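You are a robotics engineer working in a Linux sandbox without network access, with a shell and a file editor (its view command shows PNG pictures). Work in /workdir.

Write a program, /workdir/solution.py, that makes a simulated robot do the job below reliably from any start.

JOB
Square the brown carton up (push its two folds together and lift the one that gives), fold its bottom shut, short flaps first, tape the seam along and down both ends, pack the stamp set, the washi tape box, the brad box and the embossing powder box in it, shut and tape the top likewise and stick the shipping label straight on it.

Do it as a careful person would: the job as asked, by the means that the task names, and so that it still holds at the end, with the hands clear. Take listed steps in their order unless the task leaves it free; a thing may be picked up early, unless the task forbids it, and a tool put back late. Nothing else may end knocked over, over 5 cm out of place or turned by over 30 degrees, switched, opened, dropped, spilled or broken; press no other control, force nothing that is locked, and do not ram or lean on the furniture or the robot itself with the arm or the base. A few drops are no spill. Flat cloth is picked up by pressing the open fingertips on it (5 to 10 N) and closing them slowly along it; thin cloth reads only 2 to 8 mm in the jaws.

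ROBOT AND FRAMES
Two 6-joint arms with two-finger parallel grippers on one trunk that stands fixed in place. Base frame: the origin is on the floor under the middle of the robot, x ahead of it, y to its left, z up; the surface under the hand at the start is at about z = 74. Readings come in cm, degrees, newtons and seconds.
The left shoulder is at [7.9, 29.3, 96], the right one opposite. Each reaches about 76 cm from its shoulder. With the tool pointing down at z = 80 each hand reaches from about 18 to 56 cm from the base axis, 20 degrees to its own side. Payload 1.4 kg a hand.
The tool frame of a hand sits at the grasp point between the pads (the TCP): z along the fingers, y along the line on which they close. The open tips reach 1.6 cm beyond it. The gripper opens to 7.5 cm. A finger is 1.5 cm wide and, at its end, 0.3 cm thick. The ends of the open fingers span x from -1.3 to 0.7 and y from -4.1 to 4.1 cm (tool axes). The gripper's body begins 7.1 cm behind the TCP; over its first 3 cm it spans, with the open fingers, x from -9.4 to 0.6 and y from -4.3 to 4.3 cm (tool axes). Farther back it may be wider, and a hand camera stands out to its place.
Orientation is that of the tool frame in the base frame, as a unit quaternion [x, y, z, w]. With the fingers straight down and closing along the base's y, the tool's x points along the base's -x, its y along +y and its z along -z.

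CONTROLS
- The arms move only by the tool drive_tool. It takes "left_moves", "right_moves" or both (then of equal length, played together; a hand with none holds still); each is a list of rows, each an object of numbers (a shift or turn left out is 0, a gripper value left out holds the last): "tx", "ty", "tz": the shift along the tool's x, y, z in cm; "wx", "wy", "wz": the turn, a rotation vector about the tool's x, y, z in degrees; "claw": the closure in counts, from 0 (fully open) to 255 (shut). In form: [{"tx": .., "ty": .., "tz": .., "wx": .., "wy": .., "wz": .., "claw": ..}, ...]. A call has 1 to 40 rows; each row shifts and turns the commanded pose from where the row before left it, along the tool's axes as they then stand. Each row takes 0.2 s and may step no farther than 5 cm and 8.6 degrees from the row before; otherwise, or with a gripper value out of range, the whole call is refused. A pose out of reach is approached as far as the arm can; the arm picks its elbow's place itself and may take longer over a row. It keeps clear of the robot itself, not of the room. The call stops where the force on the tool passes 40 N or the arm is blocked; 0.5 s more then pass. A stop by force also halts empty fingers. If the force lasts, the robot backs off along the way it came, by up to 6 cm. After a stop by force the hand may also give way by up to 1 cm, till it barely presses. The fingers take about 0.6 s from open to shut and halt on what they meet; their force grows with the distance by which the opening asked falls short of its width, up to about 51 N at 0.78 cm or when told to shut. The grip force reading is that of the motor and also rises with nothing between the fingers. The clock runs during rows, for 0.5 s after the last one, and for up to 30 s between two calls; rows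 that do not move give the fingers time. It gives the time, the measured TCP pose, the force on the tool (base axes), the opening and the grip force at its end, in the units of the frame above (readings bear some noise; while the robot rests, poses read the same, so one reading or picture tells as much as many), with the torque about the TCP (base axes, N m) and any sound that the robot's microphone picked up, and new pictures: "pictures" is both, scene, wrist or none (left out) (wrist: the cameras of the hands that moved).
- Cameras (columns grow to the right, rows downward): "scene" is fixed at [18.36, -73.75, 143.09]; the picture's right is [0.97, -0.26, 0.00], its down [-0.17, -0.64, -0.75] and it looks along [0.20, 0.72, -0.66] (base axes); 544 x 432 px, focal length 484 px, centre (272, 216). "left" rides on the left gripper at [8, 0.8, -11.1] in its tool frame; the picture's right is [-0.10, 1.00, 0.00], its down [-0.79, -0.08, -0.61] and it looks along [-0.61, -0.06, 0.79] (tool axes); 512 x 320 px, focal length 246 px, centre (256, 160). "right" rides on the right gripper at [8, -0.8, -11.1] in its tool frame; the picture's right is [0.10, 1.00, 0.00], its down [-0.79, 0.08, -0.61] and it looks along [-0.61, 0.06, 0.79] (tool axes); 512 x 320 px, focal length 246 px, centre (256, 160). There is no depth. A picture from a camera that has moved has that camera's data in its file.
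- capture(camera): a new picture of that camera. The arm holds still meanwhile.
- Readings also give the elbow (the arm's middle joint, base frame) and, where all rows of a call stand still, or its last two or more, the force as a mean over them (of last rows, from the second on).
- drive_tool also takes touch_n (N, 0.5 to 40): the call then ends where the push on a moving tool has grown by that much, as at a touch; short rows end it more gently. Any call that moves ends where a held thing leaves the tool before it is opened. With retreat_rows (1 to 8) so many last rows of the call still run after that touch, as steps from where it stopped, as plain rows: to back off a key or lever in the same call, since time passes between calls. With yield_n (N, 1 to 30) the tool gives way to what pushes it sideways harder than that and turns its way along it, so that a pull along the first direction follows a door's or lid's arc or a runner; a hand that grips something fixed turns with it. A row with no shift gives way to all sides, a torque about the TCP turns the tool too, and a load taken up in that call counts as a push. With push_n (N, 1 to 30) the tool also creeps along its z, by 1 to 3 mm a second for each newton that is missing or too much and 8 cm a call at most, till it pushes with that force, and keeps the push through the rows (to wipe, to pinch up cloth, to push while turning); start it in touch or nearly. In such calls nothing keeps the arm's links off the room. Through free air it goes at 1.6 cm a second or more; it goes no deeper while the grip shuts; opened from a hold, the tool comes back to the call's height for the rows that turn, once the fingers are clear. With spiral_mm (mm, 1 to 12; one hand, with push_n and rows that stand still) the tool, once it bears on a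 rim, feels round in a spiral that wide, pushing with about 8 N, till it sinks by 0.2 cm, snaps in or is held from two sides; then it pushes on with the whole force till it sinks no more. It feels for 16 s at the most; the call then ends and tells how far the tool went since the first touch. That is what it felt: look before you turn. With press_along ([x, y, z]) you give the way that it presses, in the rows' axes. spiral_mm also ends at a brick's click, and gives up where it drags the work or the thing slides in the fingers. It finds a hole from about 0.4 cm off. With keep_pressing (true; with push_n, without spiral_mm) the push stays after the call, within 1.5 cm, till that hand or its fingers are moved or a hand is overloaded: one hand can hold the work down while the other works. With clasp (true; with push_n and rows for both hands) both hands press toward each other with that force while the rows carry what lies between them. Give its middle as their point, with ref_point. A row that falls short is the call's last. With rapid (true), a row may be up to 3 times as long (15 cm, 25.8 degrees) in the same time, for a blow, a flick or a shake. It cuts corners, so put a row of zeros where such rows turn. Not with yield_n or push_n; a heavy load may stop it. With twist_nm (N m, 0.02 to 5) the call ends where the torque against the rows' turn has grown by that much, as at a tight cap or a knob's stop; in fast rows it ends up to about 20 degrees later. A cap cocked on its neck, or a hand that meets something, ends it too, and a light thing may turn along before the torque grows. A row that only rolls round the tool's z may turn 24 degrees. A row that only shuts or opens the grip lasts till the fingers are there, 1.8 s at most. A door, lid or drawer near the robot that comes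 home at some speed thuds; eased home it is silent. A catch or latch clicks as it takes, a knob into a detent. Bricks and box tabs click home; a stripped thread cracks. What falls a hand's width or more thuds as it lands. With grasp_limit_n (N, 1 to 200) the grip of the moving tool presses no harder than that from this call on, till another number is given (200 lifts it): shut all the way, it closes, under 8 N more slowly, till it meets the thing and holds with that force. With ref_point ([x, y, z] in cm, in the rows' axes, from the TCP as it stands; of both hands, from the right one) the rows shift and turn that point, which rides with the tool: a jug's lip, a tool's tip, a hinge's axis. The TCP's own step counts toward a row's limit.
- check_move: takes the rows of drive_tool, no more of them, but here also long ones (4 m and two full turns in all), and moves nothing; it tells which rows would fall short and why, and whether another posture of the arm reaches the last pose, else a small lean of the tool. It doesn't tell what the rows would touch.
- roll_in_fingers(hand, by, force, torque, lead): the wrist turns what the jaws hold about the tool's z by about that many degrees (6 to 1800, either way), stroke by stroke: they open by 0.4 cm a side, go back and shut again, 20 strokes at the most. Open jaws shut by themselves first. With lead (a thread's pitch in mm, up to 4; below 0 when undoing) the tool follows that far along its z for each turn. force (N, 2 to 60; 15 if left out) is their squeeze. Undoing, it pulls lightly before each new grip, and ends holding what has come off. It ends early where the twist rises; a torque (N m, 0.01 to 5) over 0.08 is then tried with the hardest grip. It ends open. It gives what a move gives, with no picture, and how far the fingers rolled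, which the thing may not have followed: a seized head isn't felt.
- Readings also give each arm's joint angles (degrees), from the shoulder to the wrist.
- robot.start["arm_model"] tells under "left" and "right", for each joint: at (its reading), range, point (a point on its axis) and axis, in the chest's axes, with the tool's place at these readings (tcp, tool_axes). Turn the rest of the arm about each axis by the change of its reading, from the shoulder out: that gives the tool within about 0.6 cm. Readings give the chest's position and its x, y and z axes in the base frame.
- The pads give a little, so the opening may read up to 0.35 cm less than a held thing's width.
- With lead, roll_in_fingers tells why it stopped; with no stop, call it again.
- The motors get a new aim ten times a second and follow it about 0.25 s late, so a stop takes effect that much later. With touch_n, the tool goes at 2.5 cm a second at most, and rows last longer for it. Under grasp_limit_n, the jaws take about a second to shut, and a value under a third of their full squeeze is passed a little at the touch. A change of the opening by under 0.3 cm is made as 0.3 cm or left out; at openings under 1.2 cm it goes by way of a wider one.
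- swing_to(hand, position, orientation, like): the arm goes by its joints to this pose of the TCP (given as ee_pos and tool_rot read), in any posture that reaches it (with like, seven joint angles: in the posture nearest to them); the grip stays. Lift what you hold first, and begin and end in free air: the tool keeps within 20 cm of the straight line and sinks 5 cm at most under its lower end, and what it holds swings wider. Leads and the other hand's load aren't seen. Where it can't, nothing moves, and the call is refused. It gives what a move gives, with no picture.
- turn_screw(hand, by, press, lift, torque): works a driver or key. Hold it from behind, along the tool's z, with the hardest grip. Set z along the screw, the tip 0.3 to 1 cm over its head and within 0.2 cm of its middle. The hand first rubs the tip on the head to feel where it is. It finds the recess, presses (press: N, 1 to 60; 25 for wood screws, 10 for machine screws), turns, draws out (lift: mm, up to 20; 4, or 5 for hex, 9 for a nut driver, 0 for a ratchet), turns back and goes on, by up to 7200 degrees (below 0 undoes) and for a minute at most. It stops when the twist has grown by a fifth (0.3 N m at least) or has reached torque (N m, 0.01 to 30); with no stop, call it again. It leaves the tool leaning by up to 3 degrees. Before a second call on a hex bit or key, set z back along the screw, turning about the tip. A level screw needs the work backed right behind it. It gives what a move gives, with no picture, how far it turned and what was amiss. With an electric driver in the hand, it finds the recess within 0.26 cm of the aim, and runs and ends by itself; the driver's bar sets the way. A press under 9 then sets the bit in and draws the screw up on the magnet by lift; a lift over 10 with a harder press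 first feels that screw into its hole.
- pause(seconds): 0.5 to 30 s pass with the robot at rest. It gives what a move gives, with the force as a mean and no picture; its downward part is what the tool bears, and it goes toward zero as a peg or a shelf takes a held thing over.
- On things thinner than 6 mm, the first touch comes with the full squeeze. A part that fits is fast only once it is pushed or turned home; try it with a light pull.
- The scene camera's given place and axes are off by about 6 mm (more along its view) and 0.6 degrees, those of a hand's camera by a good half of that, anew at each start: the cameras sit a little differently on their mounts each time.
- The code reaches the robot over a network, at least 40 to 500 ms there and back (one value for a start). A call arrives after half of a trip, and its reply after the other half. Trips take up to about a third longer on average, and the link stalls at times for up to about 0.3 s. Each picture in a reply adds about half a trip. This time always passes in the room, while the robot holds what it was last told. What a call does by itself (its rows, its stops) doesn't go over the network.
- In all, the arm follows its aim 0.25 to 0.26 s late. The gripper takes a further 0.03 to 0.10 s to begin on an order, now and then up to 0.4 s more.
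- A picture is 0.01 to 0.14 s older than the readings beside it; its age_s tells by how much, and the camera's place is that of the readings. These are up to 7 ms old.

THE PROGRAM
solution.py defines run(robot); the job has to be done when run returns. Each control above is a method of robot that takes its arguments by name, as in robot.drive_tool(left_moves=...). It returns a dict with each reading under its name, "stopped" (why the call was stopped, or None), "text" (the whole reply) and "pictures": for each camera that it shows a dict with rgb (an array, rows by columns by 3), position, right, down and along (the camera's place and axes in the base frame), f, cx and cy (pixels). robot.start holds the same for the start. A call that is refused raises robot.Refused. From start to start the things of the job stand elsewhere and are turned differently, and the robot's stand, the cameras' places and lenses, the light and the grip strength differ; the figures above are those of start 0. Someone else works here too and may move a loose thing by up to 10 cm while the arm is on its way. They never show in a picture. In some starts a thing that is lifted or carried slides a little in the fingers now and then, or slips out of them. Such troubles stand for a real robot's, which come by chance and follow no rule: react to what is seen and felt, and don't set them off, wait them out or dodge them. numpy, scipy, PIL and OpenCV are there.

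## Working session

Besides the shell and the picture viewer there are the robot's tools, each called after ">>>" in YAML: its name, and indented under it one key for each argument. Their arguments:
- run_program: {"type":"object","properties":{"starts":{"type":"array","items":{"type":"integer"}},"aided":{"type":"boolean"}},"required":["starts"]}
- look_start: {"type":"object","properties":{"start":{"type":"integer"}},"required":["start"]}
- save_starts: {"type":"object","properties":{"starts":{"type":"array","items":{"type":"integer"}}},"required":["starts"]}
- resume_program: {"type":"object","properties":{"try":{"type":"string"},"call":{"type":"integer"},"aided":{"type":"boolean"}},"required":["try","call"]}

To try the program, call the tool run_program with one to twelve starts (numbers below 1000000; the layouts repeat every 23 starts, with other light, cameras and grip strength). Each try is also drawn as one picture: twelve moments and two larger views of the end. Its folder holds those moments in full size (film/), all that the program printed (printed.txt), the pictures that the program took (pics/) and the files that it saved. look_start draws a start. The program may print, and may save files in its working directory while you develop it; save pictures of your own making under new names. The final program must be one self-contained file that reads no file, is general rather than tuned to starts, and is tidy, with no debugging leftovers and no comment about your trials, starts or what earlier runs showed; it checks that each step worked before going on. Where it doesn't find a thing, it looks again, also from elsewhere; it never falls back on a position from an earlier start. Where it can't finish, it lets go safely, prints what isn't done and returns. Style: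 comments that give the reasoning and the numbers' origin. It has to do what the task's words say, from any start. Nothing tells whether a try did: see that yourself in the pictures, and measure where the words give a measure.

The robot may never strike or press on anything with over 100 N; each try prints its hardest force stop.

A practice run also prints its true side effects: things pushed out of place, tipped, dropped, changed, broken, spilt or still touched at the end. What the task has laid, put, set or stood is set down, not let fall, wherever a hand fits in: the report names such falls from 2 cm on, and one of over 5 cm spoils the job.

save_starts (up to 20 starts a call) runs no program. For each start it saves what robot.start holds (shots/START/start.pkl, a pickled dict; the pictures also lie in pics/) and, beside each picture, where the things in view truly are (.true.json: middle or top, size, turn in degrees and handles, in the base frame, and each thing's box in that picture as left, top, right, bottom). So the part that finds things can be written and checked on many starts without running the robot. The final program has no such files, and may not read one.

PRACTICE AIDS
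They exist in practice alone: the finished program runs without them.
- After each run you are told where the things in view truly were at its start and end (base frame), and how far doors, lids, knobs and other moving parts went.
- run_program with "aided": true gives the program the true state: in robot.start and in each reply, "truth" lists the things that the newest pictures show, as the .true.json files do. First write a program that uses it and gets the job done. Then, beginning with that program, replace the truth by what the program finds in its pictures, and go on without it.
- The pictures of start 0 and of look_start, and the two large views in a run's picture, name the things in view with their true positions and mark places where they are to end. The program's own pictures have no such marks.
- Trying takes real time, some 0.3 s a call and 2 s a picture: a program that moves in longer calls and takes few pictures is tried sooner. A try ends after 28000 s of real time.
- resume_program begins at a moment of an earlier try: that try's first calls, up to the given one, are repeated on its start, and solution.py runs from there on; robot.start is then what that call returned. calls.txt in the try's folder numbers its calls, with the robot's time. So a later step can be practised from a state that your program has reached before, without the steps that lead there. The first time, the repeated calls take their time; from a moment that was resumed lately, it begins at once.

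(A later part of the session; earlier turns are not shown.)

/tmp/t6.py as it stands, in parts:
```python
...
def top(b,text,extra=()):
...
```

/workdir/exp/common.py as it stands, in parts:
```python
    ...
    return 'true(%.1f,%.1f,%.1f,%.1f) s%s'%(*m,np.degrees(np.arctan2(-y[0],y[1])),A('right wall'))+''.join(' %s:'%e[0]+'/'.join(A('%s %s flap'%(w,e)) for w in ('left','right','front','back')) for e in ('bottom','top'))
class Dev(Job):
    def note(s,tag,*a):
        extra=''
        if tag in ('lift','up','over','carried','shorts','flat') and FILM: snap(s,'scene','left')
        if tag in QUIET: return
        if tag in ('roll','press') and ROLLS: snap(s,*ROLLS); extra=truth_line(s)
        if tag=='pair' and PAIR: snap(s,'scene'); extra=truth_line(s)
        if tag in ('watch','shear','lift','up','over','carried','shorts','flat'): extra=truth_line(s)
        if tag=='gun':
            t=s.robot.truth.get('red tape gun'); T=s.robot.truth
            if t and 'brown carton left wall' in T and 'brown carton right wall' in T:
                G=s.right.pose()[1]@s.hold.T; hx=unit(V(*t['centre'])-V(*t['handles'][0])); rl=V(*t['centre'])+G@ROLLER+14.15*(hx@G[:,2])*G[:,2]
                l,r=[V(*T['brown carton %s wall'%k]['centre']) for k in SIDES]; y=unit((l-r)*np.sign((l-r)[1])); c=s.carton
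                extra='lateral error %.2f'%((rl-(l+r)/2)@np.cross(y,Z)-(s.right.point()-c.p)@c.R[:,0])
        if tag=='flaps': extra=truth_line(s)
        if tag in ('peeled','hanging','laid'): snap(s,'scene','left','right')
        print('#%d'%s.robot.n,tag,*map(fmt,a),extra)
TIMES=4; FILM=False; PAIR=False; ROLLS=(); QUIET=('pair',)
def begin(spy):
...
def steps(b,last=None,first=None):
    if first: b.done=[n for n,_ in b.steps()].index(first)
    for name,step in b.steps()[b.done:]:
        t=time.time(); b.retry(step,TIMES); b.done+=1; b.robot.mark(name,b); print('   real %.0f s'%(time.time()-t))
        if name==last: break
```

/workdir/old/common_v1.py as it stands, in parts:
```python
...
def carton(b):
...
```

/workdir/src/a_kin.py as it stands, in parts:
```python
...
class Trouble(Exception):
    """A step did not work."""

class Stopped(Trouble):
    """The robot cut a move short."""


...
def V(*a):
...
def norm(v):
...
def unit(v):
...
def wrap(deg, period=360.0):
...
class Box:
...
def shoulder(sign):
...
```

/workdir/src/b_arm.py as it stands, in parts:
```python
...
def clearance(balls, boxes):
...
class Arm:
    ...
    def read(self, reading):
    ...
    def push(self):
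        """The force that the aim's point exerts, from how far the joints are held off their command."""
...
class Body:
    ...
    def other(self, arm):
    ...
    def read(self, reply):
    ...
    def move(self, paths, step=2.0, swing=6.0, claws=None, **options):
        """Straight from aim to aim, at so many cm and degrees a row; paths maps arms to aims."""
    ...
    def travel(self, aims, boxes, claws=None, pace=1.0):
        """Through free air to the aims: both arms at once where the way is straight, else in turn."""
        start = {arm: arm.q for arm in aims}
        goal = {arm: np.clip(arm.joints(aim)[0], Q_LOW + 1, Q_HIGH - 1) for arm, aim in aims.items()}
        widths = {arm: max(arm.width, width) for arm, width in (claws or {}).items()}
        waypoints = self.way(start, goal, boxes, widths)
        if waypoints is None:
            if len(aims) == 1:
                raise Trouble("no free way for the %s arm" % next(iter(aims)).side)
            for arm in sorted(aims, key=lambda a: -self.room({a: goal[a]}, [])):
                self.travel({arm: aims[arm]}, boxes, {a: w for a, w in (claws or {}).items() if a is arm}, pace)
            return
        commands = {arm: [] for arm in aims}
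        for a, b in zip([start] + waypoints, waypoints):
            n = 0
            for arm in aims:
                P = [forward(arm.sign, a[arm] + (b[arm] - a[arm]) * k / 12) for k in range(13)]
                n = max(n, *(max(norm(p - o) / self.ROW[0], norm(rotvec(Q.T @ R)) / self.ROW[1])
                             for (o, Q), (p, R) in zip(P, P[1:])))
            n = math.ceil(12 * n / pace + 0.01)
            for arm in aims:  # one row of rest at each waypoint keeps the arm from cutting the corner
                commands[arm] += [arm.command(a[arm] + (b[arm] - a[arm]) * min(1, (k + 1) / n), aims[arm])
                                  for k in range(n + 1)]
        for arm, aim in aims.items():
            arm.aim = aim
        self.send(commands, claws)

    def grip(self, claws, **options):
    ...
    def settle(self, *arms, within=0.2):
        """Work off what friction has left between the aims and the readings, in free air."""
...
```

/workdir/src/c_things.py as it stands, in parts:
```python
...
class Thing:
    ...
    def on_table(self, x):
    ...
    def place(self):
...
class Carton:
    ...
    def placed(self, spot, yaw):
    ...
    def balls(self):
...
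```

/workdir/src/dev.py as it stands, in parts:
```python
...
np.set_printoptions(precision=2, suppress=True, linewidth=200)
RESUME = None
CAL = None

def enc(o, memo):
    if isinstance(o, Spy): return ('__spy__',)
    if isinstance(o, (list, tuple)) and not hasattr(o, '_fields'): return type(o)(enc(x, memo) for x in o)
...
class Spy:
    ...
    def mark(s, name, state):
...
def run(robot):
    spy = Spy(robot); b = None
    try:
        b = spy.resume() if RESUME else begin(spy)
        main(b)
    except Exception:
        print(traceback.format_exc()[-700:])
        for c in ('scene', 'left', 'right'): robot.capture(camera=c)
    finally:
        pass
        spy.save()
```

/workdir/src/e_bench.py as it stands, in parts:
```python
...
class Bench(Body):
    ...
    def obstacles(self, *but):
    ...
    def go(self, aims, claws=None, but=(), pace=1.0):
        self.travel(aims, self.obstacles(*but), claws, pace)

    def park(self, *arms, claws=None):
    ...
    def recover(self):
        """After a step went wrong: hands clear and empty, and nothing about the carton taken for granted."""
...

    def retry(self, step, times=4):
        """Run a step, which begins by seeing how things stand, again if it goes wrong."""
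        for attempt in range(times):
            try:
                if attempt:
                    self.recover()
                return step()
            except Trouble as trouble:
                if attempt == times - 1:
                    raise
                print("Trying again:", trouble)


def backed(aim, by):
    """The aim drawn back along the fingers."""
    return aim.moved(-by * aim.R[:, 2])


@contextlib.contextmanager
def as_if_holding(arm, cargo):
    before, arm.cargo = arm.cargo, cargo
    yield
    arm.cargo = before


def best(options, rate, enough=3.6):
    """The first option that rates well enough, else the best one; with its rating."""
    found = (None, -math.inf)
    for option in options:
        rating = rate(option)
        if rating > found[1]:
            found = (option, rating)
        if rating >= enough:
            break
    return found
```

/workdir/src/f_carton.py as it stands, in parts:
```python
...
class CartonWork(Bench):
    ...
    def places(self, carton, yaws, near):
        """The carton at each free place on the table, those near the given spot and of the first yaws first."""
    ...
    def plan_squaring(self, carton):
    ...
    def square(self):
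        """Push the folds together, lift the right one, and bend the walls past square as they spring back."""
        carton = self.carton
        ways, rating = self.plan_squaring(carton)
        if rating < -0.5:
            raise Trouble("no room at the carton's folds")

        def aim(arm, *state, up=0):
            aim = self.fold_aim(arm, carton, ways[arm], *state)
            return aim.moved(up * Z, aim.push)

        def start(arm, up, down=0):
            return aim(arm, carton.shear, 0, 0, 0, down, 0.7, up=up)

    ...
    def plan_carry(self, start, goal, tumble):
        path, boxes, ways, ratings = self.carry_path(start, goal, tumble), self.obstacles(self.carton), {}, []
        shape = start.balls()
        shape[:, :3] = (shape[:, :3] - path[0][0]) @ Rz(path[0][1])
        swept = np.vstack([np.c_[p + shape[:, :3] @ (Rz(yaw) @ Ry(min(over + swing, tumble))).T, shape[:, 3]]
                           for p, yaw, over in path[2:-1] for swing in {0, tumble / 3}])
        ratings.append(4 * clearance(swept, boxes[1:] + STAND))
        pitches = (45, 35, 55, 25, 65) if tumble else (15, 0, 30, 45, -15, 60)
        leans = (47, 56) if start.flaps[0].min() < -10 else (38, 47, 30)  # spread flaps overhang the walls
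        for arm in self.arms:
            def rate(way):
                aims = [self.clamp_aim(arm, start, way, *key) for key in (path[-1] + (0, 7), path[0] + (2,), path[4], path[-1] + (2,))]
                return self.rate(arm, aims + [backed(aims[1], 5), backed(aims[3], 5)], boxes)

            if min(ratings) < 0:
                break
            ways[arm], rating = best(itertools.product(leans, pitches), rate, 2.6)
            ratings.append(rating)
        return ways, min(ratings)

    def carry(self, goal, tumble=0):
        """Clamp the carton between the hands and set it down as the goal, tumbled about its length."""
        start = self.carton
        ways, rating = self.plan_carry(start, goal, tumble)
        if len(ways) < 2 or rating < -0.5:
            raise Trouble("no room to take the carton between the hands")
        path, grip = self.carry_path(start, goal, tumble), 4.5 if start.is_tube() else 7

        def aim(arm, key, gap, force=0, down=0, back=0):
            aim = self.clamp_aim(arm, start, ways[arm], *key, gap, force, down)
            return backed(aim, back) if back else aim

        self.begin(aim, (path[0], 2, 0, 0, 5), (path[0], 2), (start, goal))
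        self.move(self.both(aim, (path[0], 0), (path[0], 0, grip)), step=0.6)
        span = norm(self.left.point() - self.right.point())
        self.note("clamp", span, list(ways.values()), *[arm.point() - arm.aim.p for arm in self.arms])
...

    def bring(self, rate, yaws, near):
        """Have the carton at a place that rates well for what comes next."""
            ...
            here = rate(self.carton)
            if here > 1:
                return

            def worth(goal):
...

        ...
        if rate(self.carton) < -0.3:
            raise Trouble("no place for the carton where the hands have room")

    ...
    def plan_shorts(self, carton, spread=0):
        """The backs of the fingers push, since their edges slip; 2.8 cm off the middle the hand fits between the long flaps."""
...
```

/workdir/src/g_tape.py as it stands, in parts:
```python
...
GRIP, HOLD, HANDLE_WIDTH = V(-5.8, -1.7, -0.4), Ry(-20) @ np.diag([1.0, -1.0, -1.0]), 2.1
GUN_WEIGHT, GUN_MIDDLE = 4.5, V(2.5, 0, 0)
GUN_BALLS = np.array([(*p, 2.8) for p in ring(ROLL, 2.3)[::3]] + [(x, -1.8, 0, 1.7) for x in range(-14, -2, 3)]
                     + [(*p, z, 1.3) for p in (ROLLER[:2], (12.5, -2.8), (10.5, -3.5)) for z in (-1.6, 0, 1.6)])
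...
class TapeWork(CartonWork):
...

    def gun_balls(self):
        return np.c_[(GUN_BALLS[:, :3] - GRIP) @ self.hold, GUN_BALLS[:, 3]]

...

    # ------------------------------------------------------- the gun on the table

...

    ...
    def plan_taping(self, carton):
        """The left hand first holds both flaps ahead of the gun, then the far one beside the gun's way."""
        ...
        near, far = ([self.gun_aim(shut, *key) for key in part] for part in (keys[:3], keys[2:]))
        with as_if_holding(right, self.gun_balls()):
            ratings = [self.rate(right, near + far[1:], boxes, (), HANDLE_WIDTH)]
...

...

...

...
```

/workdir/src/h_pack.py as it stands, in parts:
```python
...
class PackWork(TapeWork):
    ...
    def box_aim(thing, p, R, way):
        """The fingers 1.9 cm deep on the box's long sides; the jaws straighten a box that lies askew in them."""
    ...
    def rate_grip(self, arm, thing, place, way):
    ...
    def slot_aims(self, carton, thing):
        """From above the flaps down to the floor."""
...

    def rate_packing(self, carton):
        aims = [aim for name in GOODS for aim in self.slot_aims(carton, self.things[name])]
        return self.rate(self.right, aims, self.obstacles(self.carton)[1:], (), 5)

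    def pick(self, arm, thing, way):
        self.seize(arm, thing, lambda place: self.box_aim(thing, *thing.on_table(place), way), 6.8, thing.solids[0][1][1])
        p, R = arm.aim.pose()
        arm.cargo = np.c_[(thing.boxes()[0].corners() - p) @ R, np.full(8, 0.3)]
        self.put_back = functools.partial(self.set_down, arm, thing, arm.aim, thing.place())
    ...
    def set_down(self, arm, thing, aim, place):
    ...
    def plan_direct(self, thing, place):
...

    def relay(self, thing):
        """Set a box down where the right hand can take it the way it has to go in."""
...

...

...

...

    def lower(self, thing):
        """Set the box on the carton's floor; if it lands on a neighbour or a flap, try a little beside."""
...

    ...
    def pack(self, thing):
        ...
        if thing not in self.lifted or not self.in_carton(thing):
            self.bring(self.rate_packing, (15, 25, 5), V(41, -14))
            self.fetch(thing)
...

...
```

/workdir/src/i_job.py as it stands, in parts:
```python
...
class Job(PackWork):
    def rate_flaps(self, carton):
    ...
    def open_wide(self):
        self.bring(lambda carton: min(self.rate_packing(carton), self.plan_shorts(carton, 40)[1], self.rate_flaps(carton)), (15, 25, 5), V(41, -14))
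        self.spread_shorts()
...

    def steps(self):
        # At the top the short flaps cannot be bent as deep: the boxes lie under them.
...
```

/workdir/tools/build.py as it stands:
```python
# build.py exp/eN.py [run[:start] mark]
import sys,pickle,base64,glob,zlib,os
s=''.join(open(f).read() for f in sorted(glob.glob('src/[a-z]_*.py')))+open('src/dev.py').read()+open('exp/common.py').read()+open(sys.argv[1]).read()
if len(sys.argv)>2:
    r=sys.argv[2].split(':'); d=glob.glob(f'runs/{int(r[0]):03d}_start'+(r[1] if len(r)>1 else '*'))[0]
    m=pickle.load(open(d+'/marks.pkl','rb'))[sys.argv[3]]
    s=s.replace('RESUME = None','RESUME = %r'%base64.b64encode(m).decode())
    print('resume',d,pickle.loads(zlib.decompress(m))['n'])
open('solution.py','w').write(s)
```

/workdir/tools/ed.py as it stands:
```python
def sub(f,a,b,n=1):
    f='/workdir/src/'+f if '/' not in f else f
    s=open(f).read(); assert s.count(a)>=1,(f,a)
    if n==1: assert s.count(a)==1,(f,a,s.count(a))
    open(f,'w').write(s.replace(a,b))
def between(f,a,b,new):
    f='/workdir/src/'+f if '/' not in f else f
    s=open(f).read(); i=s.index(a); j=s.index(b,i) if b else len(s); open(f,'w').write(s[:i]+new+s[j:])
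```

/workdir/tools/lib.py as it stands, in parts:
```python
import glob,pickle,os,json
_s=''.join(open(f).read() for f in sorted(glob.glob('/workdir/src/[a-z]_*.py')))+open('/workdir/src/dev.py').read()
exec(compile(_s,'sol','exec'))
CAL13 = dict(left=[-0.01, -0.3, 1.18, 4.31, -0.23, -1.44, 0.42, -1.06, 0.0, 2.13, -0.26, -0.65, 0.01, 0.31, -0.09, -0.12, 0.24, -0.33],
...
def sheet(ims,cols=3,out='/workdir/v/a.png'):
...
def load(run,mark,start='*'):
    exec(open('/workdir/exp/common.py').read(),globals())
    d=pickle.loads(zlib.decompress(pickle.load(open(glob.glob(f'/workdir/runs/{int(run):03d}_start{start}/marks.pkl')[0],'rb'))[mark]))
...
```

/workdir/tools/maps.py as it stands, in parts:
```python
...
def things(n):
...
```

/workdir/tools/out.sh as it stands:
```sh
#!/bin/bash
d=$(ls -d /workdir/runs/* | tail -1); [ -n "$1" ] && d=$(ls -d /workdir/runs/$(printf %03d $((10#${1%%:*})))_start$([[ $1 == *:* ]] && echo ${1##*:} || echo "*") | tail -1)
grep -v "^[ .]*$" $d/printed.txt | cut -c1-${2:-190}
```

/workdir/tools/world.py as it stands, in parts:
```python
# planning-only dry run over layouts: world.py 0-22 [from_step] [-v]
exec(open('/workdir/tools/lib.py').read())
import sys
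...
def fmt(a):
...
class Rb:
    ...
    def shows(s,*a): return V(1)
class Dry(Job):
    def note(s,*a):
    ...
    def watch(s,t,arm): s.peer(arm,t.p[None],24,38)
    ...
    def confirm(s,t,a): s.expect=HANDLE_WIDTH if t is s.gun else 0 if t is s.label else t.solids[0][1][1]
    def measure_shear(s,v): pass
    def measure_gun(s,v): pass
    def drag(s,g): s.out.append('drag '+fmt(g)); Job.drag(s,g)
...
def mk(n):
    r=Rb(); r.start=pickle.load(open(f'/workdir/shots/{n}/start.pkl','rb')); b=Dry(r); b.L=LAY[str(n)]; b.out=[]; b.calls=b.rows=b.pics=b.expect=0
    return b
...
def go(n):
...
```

```bash
cd /workdir && python - <<'E'
exec(open('tools/ed.py').read())
H='src/h_pack.py'
between(H,'    def relay(self, thing):','    def lower(self','''    def grips(self, thing, place):
        """The good ways for either hand to take a box, each with its rating."""
        arms = [arm for arm in self.arms if norm((place - shoulder(arm.sign))[:2]) < 68]
        grips = [(arm, (-pitch, 0, turned + skew)) for skew in (0, 15, -15, 28, -28) for pitch in (0, 15, 30, -15, 45, -30)
                 for turned in (0, 180) for arm in arms]
        for arm, way in grips:
            rating = self.rate_grip(arm, thing, place, way) - abs(wrap(way[2], 180)) / 25
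            if rating > -0.3:
                yield arm, way, rating

    def relay(self, thing):
        """Set a box down where the right hand can take it the way it has to go in; False if there is no way to."""
        start, boxes = thing.place(), self.obstacles(thing)[1:] + STAND
        grips = sorted(self.grips(thing, start), key=lambda g: -min(g[2], 2.5))[:8]
        spots = [V(x, y, TABLE + 2) for x in np.arange(self.near_edge + 5, 58, 2.5) for y in np.arange(-44, start[1] + 12, 2.5)]
        spots = [p for p in spots if grips and clearance(V(*p, 6)[None], boxes) > 0]
        spots.sort(key=lambda p: norm(p[:2] - start[:2]))
        goals = [place for p in spots for place in (V(*p[:2], yaw) for yaw in range(-90, 90, 30))
                 if self.plan_direct(thing, place)[1] > 2]

        def rate(option):
            (arm, way, rating), goal, turned = option
            return min(rating + 1, self.rate_grip(arm, thing, goal, (way[0], 0, turned)))

        option, rating = best(itertools.product(grips, goals, (0, 180)), rate, 2.2)
        self.note("relay", thing, start, len(goals), len(grips), option and (option[0][0].side, option[0][1:], option[1:]), rating)
        if rating < 0:
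            return False
        (arm, way, _), goal, turned = option
        self.park(self.other(arm))
        self.pick(arm, thing, way)
        self.set_down(arm, thing, self.box_aim(thing, *thing.on_table(goal), (way[0], 0, turned)), goal)
        return True

    @staticmethod
    def pull_aim(arm, thing, shift, way, share, up=0.0, force=0.0):
        """The back of the shut fingertips on a box's top, near its trailing edge so that it does not tip."""
        pitch, swing, roll = way
        room = np.array(thing.solids[0][1][:2]) / 2 - 1.2
        p = thing.p + thing.height * Z - unit(shift) * (room / (np.abs(unit(shift) @ thing.R)[:2] + 1e-6)).min()
        out = Rz(math.degrees(math.atan2(*(thing.p - shoulder(arm.sign))[1::-1])) + swing)
        return Aim(p + share * shift + up * Z, out @ Ry(-pitch) @ Rz(roll) @ DOWN, TIP,
                   force * (0.5 * min(share, 1) * unit(shift) - Z))

    def pull(self, thing):
        """Slide a box that is too far off or hemmed in to where a hand can take it."""
        start, boxes = thing.place(), self.obstacles(thing)[1:]
        corners = np.c_[thing.boxes()[0].corners(), np.zeros(8)]
        gap = min(1, clearance(corners, boxes) - 0.2)

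        def hand(option):
            shift, arm, way = option
            return self.rate(arm, [self.pull_aim(arm, thing, shift, way, *key) for key in ((0, 0, 4), (1, 0, 4), (0, 6), (1, 6))], boxes)

        def plan(shift):
            goal = start + shift
            if goal[0] < self.near_edge + 5 or min(clearance(corners + k * V(*shift, 0), boxes) for k in (0.3, 0.6, 1)) < gap:
                return None, -9
            ways = itertools.product([shift], self.arms, itertools.product((25, 40, 55, 65), (0, 30, -30), (90, -90)))
            option, rating = best(ways, hand, 2.5)
            if rating > 0:
                # A place that is only nearer to the middle of the reach is worth a little, too.
                nearer = (norm(start[:2] - (35, -5)) - norm(goal[:2] - (35, -5))) / 20
                rating = min(rating, best(self.grips(thing, goal), lambda grip: grip[2], 2.5)[1].__float__() if True else 0) \\
                    if any(self.grips(thing, goal)) else min(rating, nearer)
            return option, rating

        shifts = [Rz(angle) @ V(far, 0, 0) for far in (6, 10, 14) for angle in (180, 150, 210, 120, 240, 90, 270, 45, -45)]
        option, rating = best(map(plan, shifts), lambda plan: plan[1], 2.2)[0]
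        self.note("pull", thing, start, option and (option[0], option[1].side, option[2]), rating)
        if rating < 0:
            raise Trouble("the %s is out of reach" % thing.name)
        shift, arm, way = option

        def aim(*key):
            return self.pull_aim(arm, thing, shift, way, *key)

        self.park(self.other(arm))
        self.go({arm: aim(0, 6)}, {arm: 0})
        self.confirm(thing, arm)
        self.move({arm: aim(0, 1.5)})
        self.settle(arm)
        self.move({arm: [aim(0), aim(0, 0, 4), aim(0.2, 0, 4), aim(1, 0, 4), aim(1)]}, step=0.7)
        self.move({arm: aim(1, 6)})
        thing.p = thing.p + shift

    def fetch(self, thing):
        """Get a box into the right hand."""
        for _ in range(6):
            self.watch(thing, min(self.arms, key=lambda a: norm(shoulder(a.sign) - thing.p)))
            way, rating = self.plan_direct(thing, thing.place())
            if rating > 0.8:
                self.park(self.left)
                return self.pick(self.right, thing, way)
            if not self.relay(thing):
                self.pull(thing)
        raise Trouble("the right hand cannot take the " + thing.name)

''')
sub(H,'''                rating = min(rating, best(self.grips(thing, goal), lambda grip: grip[2], 2.5)[1].__float__() if True else 0) \\
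                    if any(self.grips(thing, goal)) else min(rating, nearer)
''','''                rating = min(rating, max(nearer, best(self.grips(thing, goal), lambda grip: grip[2], 2.5)[1]))
''')
sub(H,'''    def rate_packing(self, carton):
        aims = [aim for name in GOODS for aim in self.slot_aims(carton, self.things[name])]
        return self.rate(self.right, aims, self.obstacles(self.carton)[1:], (), 5)
''','''    def rate_packing(self, carton):
        """Best where the right hand reaches in and a hand's width is left between the carton and the boxes."""
        goods = [self.things[name] for name in GOODS]
        aims = [aim for thing in goods for aim in self.slot_aims(carton, thing)]
        waiting = [box for thing in goods if thing.p is not None for box in thing.boxes()]
        return min(self.rate(self.right, aims, self.obstacles(self.carton)[1:], (), 5),
                   max(clearance(carton.balls(), waiting) / 4 - 0.5, 0.1))
''')
sub(H,"self.bring(self.rate_packing, (15, 25, 5), V(41, -14))","self.bring(self.rate_packing, (15, 5, 25), V(40, -20), 0)")
sub('src/i_job.py',"self.bring(lambda carton: min(self.rate_packing(carton), self.plan_shorts(carton, 40)[1], self.rate_flaps(carton)), (15, 25, 5), V(41, -14))",
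"self.bring(lambda carton: min(self.rate_packing(carton), self.plan_shorts(carton, 40)[1]), (15, 5, 25), V(40, -20))")
F='src/f_carton.py'
sub(F,'def bring(self, rate, yaws, near):','def bring(self, rate, yaws, near, enough=1):')
sub(F,'            if here > 1:','            if here > enough:')
sub('tools/world.py','    def measure_shear(s,v): pass\n','')
E
export OMP_NUM_THREADS=1 OPENBLAS_NUM_THREADS=1; time SHOW=bring,pull python tools/world.py all 2>&1 | cut -c1-700
```

```text
0 ok 23s calls 472 rows 4132 pics 137 | drag C(38,-18,-10) | bring -0.3 C(40,-14,-5) 2.4 | bring -40.1 C(40,-14,15) 2.7 | bring -5.3 C(42,-18,35) 3.0 | bring -0.4 C(40,-14,-5) 3.4 | bring 0.3 C(38,-22,15) 2.1 | !!room -0.2 roll.roll.move | !!room -0.0 roll.roll.move
1 ok 22s calls 451 rows 4009 pics 131 | bring -1.0 C(42,-16,-5) 2.9 | bring -59.3 C(40,-14,15) 2.7 | bring -5.3 C(42,-18,35) 3.0 | bring -0.4 C(40,-16,-5) 2.9 | bring 0.2 C(40,-24,15) 2.3 | !!room 0.0 roll.roll.move | !!room 0.1 roll.roll.move
2 BAD 20s calls 382 rows 3291 pics 122 | drag C(32,-18,0) | bring -3.0 C(36,-30,-5) 1.9 | !!room -0.1 upend.carry.move | bring -34.5 C(38,-14,15) 3.0 | bring -5.3 C(42,-20,35) 3.7 | bring -34.5 C(38,-18,5) 3.4 | bring 0.1 C(34,-28,15) 2.0 | FAIL taped2: no room for the tape gun ['tape', 'lay_strip']
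3 BAD 1s calls 12 rows 87 pics 4 | FAIL square: no room at the carton's folds ['square_up', 'square']
4 BAD 18s calls 308 rows 2712 pics 93 | bring -34.5 C(46,-18,15) 1.7 | bring -4.2 C(46,-18,28) 2.6 | bring -1.1 C(46,-16,-5) 3.9 | bring 0.1 C(46,-26,15) 2.1 | bring -36.2 C(50,-8,25) -0.0 | FAIL shut2: no place for the carton where the hands have room ['<lambda>', 'shut', 'bring']
5 BAD 27s calls 322 rows 2836 pics 100 | drag C(36,-28,-0) | bring -34.5 C(42,-20,15) 2.5 | bring -2.3 C(42,-22,35) 3.9 | bring -2.0 C(40,-20,-5) 2.6 | bring 0.1 C(40,-30,15) 2.1 | pull brad  [60.1, -11.7, 122.0] ([-6.0, 0.0, 0.0] right (25 0 90)) 2.9 | bring -34.5 C(50,-12,25) -0.0 | FAIL shut2: no place for the carton where the hands have room ['<lambda>', 'shut', 'bring']
6 ok 21s calls 470 rows 4170 pics 142 | drag C(36,-16,0) | bring -0.4 C(40,-16,-5) 2.5 | bring -44.5 C(40,-14,15) 2.7 | bring -5.3 C(42,-18,35) 3.0 | bring -0.4 C(40,-14,-5) 3.4 | bring 0.3 C(40,-22,15) 2.1 | bring -1.9 C(42,-18,35) 2.7
7 ok 20s calls 442 rows 3999 pics 126 | bring -34.5 C(40,-14,15) 2.7 | bring -5.3 C(42,-18,35) 3.0 | bring -0.4 C(40,-14,-5) 3.4 | bring 0.1 C(40,-24,15) 2.1 | !!room 0.0 roll.roll.move | !!room 0.1 roll.roll.move
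8 BAD 12s calls 220 rows 1981 pics 80 | bring -27.9 C(42,-20,-5) 3.2 | bring -13.6 C(42,-20,15) 2.5 | bring -2.3 C(42,-20,35) 3.7 | bring -1.5 C(40,-20,-5) 2.6 | bring 0.1 C(42,-30,15) 2.1 | FAIL stamp: no free way for the right arm ['pack', 'fetch', 'watch', 'peer', 'go', 'travel']
9 BAD 12s calls 220 rows 2027 pics 80 | bring -0.1 C(42,-20,-5) 3.2 | bring -13.6 C(44,-18,15) 2.3 | bring -4.6 C(44,-18,35) 4.0 | bring -45.7 C(40,-20,-5) 2.6 | bring 0.1 C(42,-28,15) 2.2 | FAIL stamp: no free way for the right arm ['pack', 'fetch', 'watch', 'peer', 'go', 'travel']
10 ok 22s calls 466 rows 4078 pics 134 | bring -34.5 C(42,-14,15) 3.2 | bring -6.1 C(42,-18,35) 3.0 | bring -0.4 C(40,-14,-5) 3.4 | bring -34.5 C(42,-14,15) 3.5 | bring -5.3 C(42,-18,35) 3.1
11 ok 19s calls 472 rows 4261 pics 143 | bring -0.4 C(40,-16,-5) 2.5 | bring -44.5 C(42,-14,15) 3.2 | bring -6.1 C(42,-18,35) 3.0 | bring -0.4 C(40,-14,-5) 3.4 | bring 0.2 C(42,-26,15) 2.2 | bring -34.5 C(42,-14,15) 3.3 | bring -5.3 C(42,-18,35) 3.1
12 ok 17s calls 441 rows 3875 pics 132 | bring 0.6 C(40,-18,-5) 2.4 | bring -49.5 C(40,-16,15) 3.3 | bring -3.8 C(42,-18,35) 3.0 | bring -0.4 C(42,-16,-5) 3.3 | bring 0.3 C(40,-24,15) 2.1 | !!room 0.0 roll.roll.move | !!room 0.1 roll.roll.move
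13 ok 24s calls 475 rows 4128 pics 138 | bring -0.7 C(40,-14,-5) 2.4 | bring -40.1 C(40,-14,15) 2.7 | bring -5.3 C(42,-18,35) 3.0 | bring -0.4 C(40,-14,-5) 3.4 | bring -34.5 C(40,-14,15) 3.5 | bring -4.6 C(42,-18,35) 3.1
14 BAD 11s calls 211 rows 1887 pics 75 | bring -39.6 C(40,-18,15) 3.1 | bring -2.0 C(42,-20,35) 3.7 | bring -1.5 C(40,-18,-5) 2.9 | bring 0.1 C(40,-26,5) 2.1 | FAIL stamp: no free way for the right arm ['pack', 'fetch', 'watch', 'peer', 'go', 'travel']
15 ok 22s calls 472 rows 4165 pics 135 | bring -68.8 C(42,-14,15) 3.2 | bring -6.1 C(42,-18,35) 3.0 | bring -0.4 C(40,-14,-5) 3.4 | pull brad  [66.9, 7.2, 60.0] ([-8.7, 5.0, 0.0] left (40 0 -90)) 2.3 | bring -34.5 C(42,-14,15) 3.5 | bring -5.3 C(42,-18,35) 3.1
16 ok 22s calls 467 rows 4192 pics 134 | bring -5.3 C(40,-18,-5) 2.4 | bring -49.5 C(42,-14,15) 3.2 | bring -6.1 C(42,-18,35) 3.0 | bring -0.4 C(40,-14,-5) 3.4 | bring 0.1 C(40,-24,15) 2.0 | !!room 0.0 roll.roll.move | !!room 0.1 roll.roll.move
17 ok 24s calls 466 rows 4205 pics 133 | bring -18.8 C(42,-14,15) 3.2 | bring -6.1 C(42,-18,35) 3.0 | bring -0.4 C(40,-14,-5) 3.4 | bring -34.5 C(42,-14,15) 3.5 | bring -5.3 C(42,-18,35) 3.1
18 ok 17s calls 420 rows 3867 pics 126 | bring -37.3 C(40,-18,15) 3.1 | bring -2.0 C(42,-18,35) 3.0 | bring -0.4 C(40,-18,-5) 2.9 | bring 0.1 C(36,-26,15) 2.1
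19 ok 21s calls 442 rows 3940 pics 128 | drag C(38,-24,-0) | bring -10.5 C(42,-18,35) 3.0 | bring -0.4 C(40,-16,-5) 2.9 | bring 0.1 C(40,-26,15) 2.1 | !!margin left 0.0 shut.bend_shorts.move
20 ok 22s calls 466 rows 4081 pics 134 | bring -74.9 C(42,-14,15) 3.2 | bring -6.1 C(42,-18,35) 3.0 | bring -0.4 C(40,-14,-5) 3.4 | bring -34.5 C(42,-14,15) 3.5 | bring -5.3 C(42,-18,35) 3.1
21 ok 20s calls 457 rows 4104 pics 129 | bring -34.5 C(42,-18,35) 3.0 | bring -0.4 C(40,-14,-5) 3.4 | bring -34.5 C(42,-14,15) 3.5 | bring -5.3 C(42,-18,35) 3.1
22 ok 23s calls 473 rows 4232 pics 135 | bring -69.2 C(42,-14,15) 3.2 | bring -6.1 C(42,-18,35) 3.0 | bring -0.4 C(40,-14,-5) 3.4 | pull brad  [67.2, 3.9, 111.0] ([-5.2, -3.0, 0.0] left (40 0 -90)) 0.6 | bring -34.5 C(42,-14,15) 3.5 | bring -5.3 C(42,-18,35) 3.1
real	3m44.730s
user	7m16.823s
sys	0m0.171s
```

```bash
cd /workdir && python - <<'E'
exec(open('tools/ed.py').read())
E_='src/e_bench.py'
sub(E_,'''        self.travel(aims, self.obstacles(*but), claws, pace)
''','''        """Through free air; an idle other arm that is in the way is parked."""
        try:
            self.travel(aims, self.obstacles(*but), claws, pace)
        except NoWay:
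            idle = [arm for arm in self.arms if arm not in aims and not arm.aim.push.any() and not len(arm.cargo)]
            for arm in idle or aims:
                self.travel({arm: self.parking[arm]}, self.obstacles(*but), pace=pace)
            self.travel(aims, self.obstacles(*but), claws, pace)
''')
sub('src/a_kin.py','''class Stopped(Trouble):''','''class NoWay(Trouble):
    """No free way to a pose was found."""


class Stopped(Trouble):''')
sub('src/b_arm.py','raise Trouble("no free way','raise NoWay("no free way')
E
cat > /tmp/t10.py <<'E'
exec(open('/tmp/t6.py').read())
import sys
def fail(n):
    b=mk(n)
    for name,step in b.steps():
        try: step()
        except Trouble as e: print(n,name,e,b.out[-2:]); return b
ims=[]
for n in (2,3,4,5):
    b=fail(n); ims.append(top(b,str(n))); print(fmt(b.carton), b.gun.p, b.gun_rest)
    if n==2: print(b.plan_taping(b.carton))
    if n in (4,5):
        g=b.carton.placed((46,-18),15); print(b.plan_carry(b.carton,g,0),b.rate_flaps(g))
    if n==3:
        for f in itertools.islice(b.places(b.carton,(0,-10,10,-20),V(38,-18)),8): print(fmt(f),b.plan_squaring(f))
sheet(ims,4)
E
python /tmp/t10.py
```

```text
2 taped2 no room for the tape gun ['bring -34.5 C(38,-18,5) 3.4', 'bring 0.1 C(34,-28,15) 2.0']
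C(34,-28,15) None [ 38.39 -54.27  35.  ]
(None, np.float64(-10.501960334262037))
3 square no room at the carton's folds []
C(32,-15,27) [ 38.94 -49.68  76.9 ] None
4 shut2 no place for the carton where the hands have room ['bring 0.1 C(46,-26,15) 2.1', 'bring -36.2 C(50,-8,25) -0.0']
C(46,-26,15) [ 53.92 -58.78  76.9 ] [ 53.92 -58.78  25.  ]
({<x.Arm object at 0x7f13b541ba80>: (47, 15), <x.Arm object at 0x7f13b5796210>: (47, 60)}, np.float64(-10.18589887031176)) 2.8670275795589344
5 shut2 no place for the carton where the hands have room ['bring 0.1 C(40,-30,15) 2.1', 'bring -34.5 C(50,-12,25) -0.0']
C(40,-30,15) [ 47.72 -63.5   76.9 ] [ 47.72 -63.5   20.  ]
({<x.Arm object at 0x7f139badacf0>: (47, 15), <x.Arm object at 0x7f139badaf10>: (47, 45)}, np.float64(-18.646661976534986)) 2.8670275795589246
```

View /workdir/v/a.png

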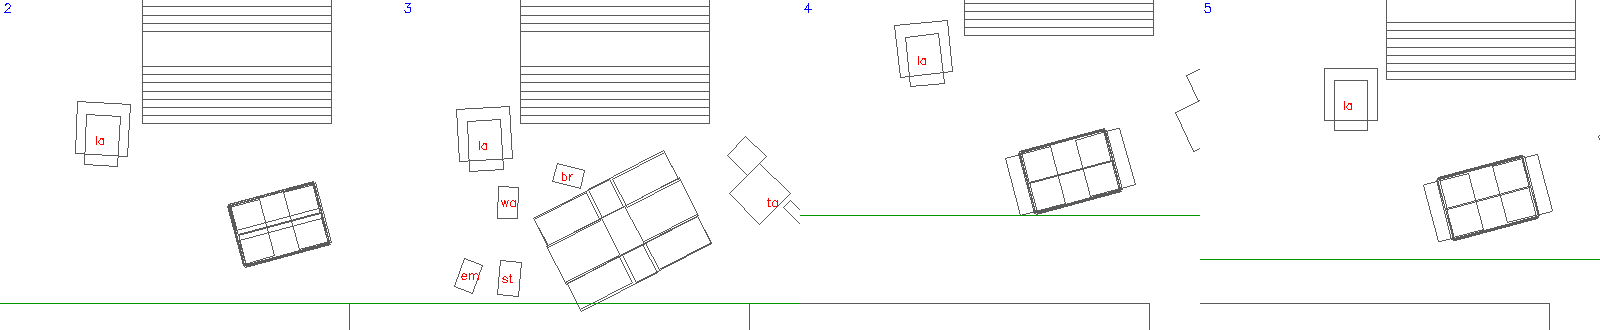

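```bash
cd /workdir && python - <<'E'
exec(open('tools/ed.py').read())
F='src/f_carton.py'; H='src/h_pack.py'; E_='src/e_bench.py'; G='src/g_tape.py'
sub(F,'''        leans = (47, 56) if start.flaps[0].min() < -10 else (38, 47, 30)  # spread flaps overhang the walls
''','')
sub(F,'itertools.product(leans, pitches)','itertools.product((38, 47, 30), pitches)')
sub(F,'raise Trouble("no room at the carton\'s folds")','raise NoRoom("no room at the carton\'s folds")')
sub(F,'raise Trouble("no room to take','raise NoRoom("no room to take')
sub(F,'raise Trouble("no place for the carton','raise NoRoom("no place for the carton')
sub('src/a_kin.py','class NoWay(Trouble):','''class NoRoom(Trouble):
    """Other things leave the carton or the hands at it no room."""


class NoWay(Trouble):''')
between(E_,'@contextlib.contextmanager','def best(','''@contextlib.contextmanager
def as_if_holding(arm, load, cargo):
    before, (arm.load, arm.cargo) = (arm.load, arm.cargo), (load, cargo)
    yield
    arm.load, arm.cargo = before


''')
between(G,'    def gun_balls','    # ------------------------------------------------------- the gun on','''    def held_gun(self):
        """Its load and its shape in the tool's axes."""
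        return (GUN_WEIGHT, (GUN_MIDDLE - GRIP) @ self.hold), np.c_[(GUN_BALLS[:, :3] - GRIP) @ self.hold, GUN_BALLS[:, 3]]

    def bear_gun(self):
        self.right.load, self.right.cargo = self.held_gun()

''')
sub(G,'as_if_holding(right, self.gun_balls())','as_if_holding(right, *self.held_gun())')
# retry moves to the job, where boxes can be moved
between(E_,'    def retry(self','def backed(','\n')
sub('src/i_job.py','    def steps(self):','''    def retry(self, step, times=4):
        """Run a step, which begins by seeing how things stand, again if it goes wrong."""
        last = None
        for attempt in range(times):
            try:
                if last:
                    self.recover()
                if isinstance(last, NoRoom):
                    self.make_room()
                return step()
            except Trouble as trouble:
                if attempt == times - 1:
                    raise
                print("Trying again:", trouble)
                last = trouble

    def steps(self):''')
sub(H,'''    def pull(self, thing):
        """Slide a box that is too far off or hemmed in to where a hand can take it."""
''','''    def rate_spot(self, thing, place):
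        """By the best grip there; a place that is only nearer to the middle of the hands' reach is worth a little, too."""
        nearer = (norm(thing.p[:2] - (35, -5)) - norm(place[:2] - (35, -5))) / 20
        return max(nearer, best(self.grips(thing, place), lambda grip: grip[2], 2.5)[1])

    def make_room(self):
        """Slide the box that is nearest to the carton farther off."""
        balls = self.carton.balls()

        def gap(thing, place):
            return clearance(balls, [Box(*thing.on_table(place), thing.solids[0][1])])

        goods = [self.things[name] for name in GOODS if self.things[name].p is not None]
        if goods:
            thing = min(goods, key=lambda thing: gap(thing, thing.place()))
            self.watch(thing, self.left)
            self.pull(thing, lambda place: min(self.rate_spot(thing, place), (gap(thing, place) - gap(thing, thing.place())) / 3))

    def pull(self, thing, worth):
        """Slide a box under a fingertip to a place that is worth more."""
''')
between(H,'            if rating > 0:\n                # A place','        shifts = [','''            return option, min(rating, worth(goal)) if rating > 0 else rating

''')
sub(H,'self.pull(thing)\n','self.pull(thing, functools.partial(self.rate_spot, thing))\n')
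sub(H,'(180, 150, 210, 120, 240, 90, 270, 45, -45)','(180, 150, 210, 120, 240, 90, 270, 60, 300, 30, 330, 0)')
sub('tools/world.py','try: step()','try: b.retry(step,3)')
sub('tools/world.py',"class Dry(Job):","def print(*a,**k):\n    if a and a[0]=='Trying again:': B.out.append('AGAIN %s'%a[1])\n    else: __import__('builtins').print(*a,**k)\nclass Dry(Job):")
sub('tools/world.py',"    r=Rb(); r.start","    global B\n    r=Rb(); r.start")
sub('tools/world.py',"b.calls=b.rows=b.pics=b.expect=0","b.calls=b.rows=b.pics=b.expect=0; B=b")
E
export OMP_NUM_THREADS=1 OPENBLAS_NUM_THREADS=1; time SHOW=bring,pull python tools/world.py 2,3,4,5,8,9,14,22 2>&1 | cut -c1-800
```

```text
2 ok 24s calls 460 rows 4174 pics 142 | drag C(32,-18,0) | bring -3.0 C(36,-30,-5) 1.9 | !!room -0.1 upend.carry.move | bring -34.5 C(38,-14,15) 3.0 | bring -5.3 C(42,-20,35) 3.7 | bring -34.5 C(38,-18,5) 3.4 | bring 0.1 C(34,-28,15) 2.0 | bring -10.5 C(42,-18,35) 3.1
3 ok 23s calls 471 rows 4134 pics 140 | AGAIN no room at the carton's folds | pull brad  [45.0, -2.9, 77.0] ([5.2, 3.0, 0.0] left (25 0 -90)) 1.9 | drag C(34,-16,-0) | bring -0.4 C(38,-16,5) 2.9 | bring -11.7 C(42,-18,35) 3.0 | bring -0.4 C(40,-14,-5) 3.4 | bring 0.1 C(40,-24,15) 2.0 | bring -1.1 C(42,-18,35) 3.1
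4 ok 20s calls 473 rows 4207 pics 137 | bring -34.5 C(46,-18,15) 1.7 | bring -4.2 C(46,-18,28) 2.6 | bring -1.1 C(46,-16,-5) 3.9 | bring 0.1 C(46,-26,15) 2.1 | bring -36.2 C(46,-14,15) 2.5 | bring -5.1 C(46,-18,28) 2.3
5 ok 25s calls 488 rows 4361 pics 144 | drag C(36,-28,-0) | bring -34.5 C(42,-20,15) 2.5 | bring -2.3 C(42,-22,35) 3.9 | bring -2.0 C(40,-20,-5) 2.6 | bring 0.1 C(40,-30,15) 2.1 | pull brad  [60.1, -11.7, 122.0] ([-6.0, 0.0, 0.0] right (25 0 90)) 2.9 | bring -34.5 C(40,-14,15) 3.5 | bring -4.6 C(42,-18,35) 3.1
8 ok 21s calls 474 rows 4261 pics 143 | bring -27.9 C(42,-20,-5) 3.2 | bring -13.6 C(42,-20,15) 2.5 | bring -2.3 C(42,-20,35) 3.7 | bring -1.5 C(40,-20,-5) 2.6 | bring 0.1 C(42,-30,15) 2.1 | bring -42.9 C(42,-14,15) 3.5 | bring -5.3 C(42,-18,35) 3.1
9 ok 22s calls 474 rows 4286 pics 142 | bring -0.1 C(42,-20,-5) 3.2 | bring -13.6 C(44,-18,15) 2.3 | bring -4.6 C(44,-18,35) 4.0 | bring -45.7 C(40,-20,-5) 2.6 | bring 0.1 C(42,-28,15) 2.2 | bring -34.5 C(42,-14,15) 3.5 | bring -5.3 C(42,-18,35) 3.1
14 ok 23s calls 465 rows 4191 pics 137 | bring -39.6 C(40,-18,15) 3.1 | bring -2.0 C(42,-20,35) 3.7 | bring -1.5 C(40,-18,-5) 2.9 | bring 0.1 C(40,-26,5) 2.1 | bring -20.0 C(40,-14,15) 3.5 | bring -4.6 C(42,-18,35) 3.1
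22 ok 23s calls 473 rows 4229 pics 135 | bring -69.2 C(42,-14,15) 3.2 | bring -6.1 C(42,-18,35) 3.0 | bring -0.4 C(40,-14,-5) 3.4 | pull brad  [67.2, 3.9, 111.0] ([-5.2, -3.0, 0.0] left (40 0 -90)) 0.6 | bring -34.5 C(42,-14,15) 3.5 | bring -5.3 C(42,-18,35) 3.1
real	1m33.653s
user	2m59.086s
sys	0m0.144s
```

```bash
cd /workdir && df -h . | tail -1; du -sh runs; python - <<'E'
exec(open('tools/ed.py').read())
sub('src/dev.py',"RESUME = None\n","""RESUME = None
import builtins
LOG = open('log.txt', 'w', buffering=1)
def print(*a, **k): builtins.print(*a, file=LOG, **k)
""")
sub('src/dev.py',"        print(traceback.format_exc()[-700:])\n","        print(traceback.format_exc()[-700:]); builtins.print('FAILED', b.done, traceback.format_exc()[-90:])\n")
sub('tools/out.sh','printed.txt','log.txt')
s=open('tools/lib.py').read()
s=s.replace("exec(compile(_s,'sol','exec'))","exec(compile(_s.replace(\"LOG = open('log.txt', 'w', buffering=1)\",'LOG=None'),'sol','exec'))")
open('tools/lib.py','w').write(s)
s=open('exp/common.py').read()
s=s.replace("        t=time.time(); b.retry(step,TIMES); b.done+=1; b.robot.mark(name,b); print('   real %.0f s'%(time.time()-t))",
"        t=time.time(); c=time.process_time(); b.retry(step,TIMES); b.done+=1; print('   real %.0f s cpu %.0f'%(time.time()-t,time.process_time()-c),end=' '); b.robot.mark(name,b)")
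s=s.replace("class Dev(Job):\n","""class Dev(Job):
    def recover(s):
        s.fails=getattr(s,'fails',0)+1; builtins.print('recover in',s.steps()[s.done][0],'#',s.robot.n)
        if s.fails>FAILS: raise RuntimeError('too many failures')
        Job.recover(s)
""").replace("TIMES=4;","TIMES=4; FAILS=5;")
open('exp/common.py','w').write(s)
E
cat > exp/full.py <<'E'
QUIET=('pair','roll','press','heard','bare','ways','touch','flat','check','lift','up','confirm')
def main(b):
    steps(b)
E
python tools/build.py exp/full.py
```

```text
/dev/vda        252G  3.2G   79G   4% /
1.7G	runs
```

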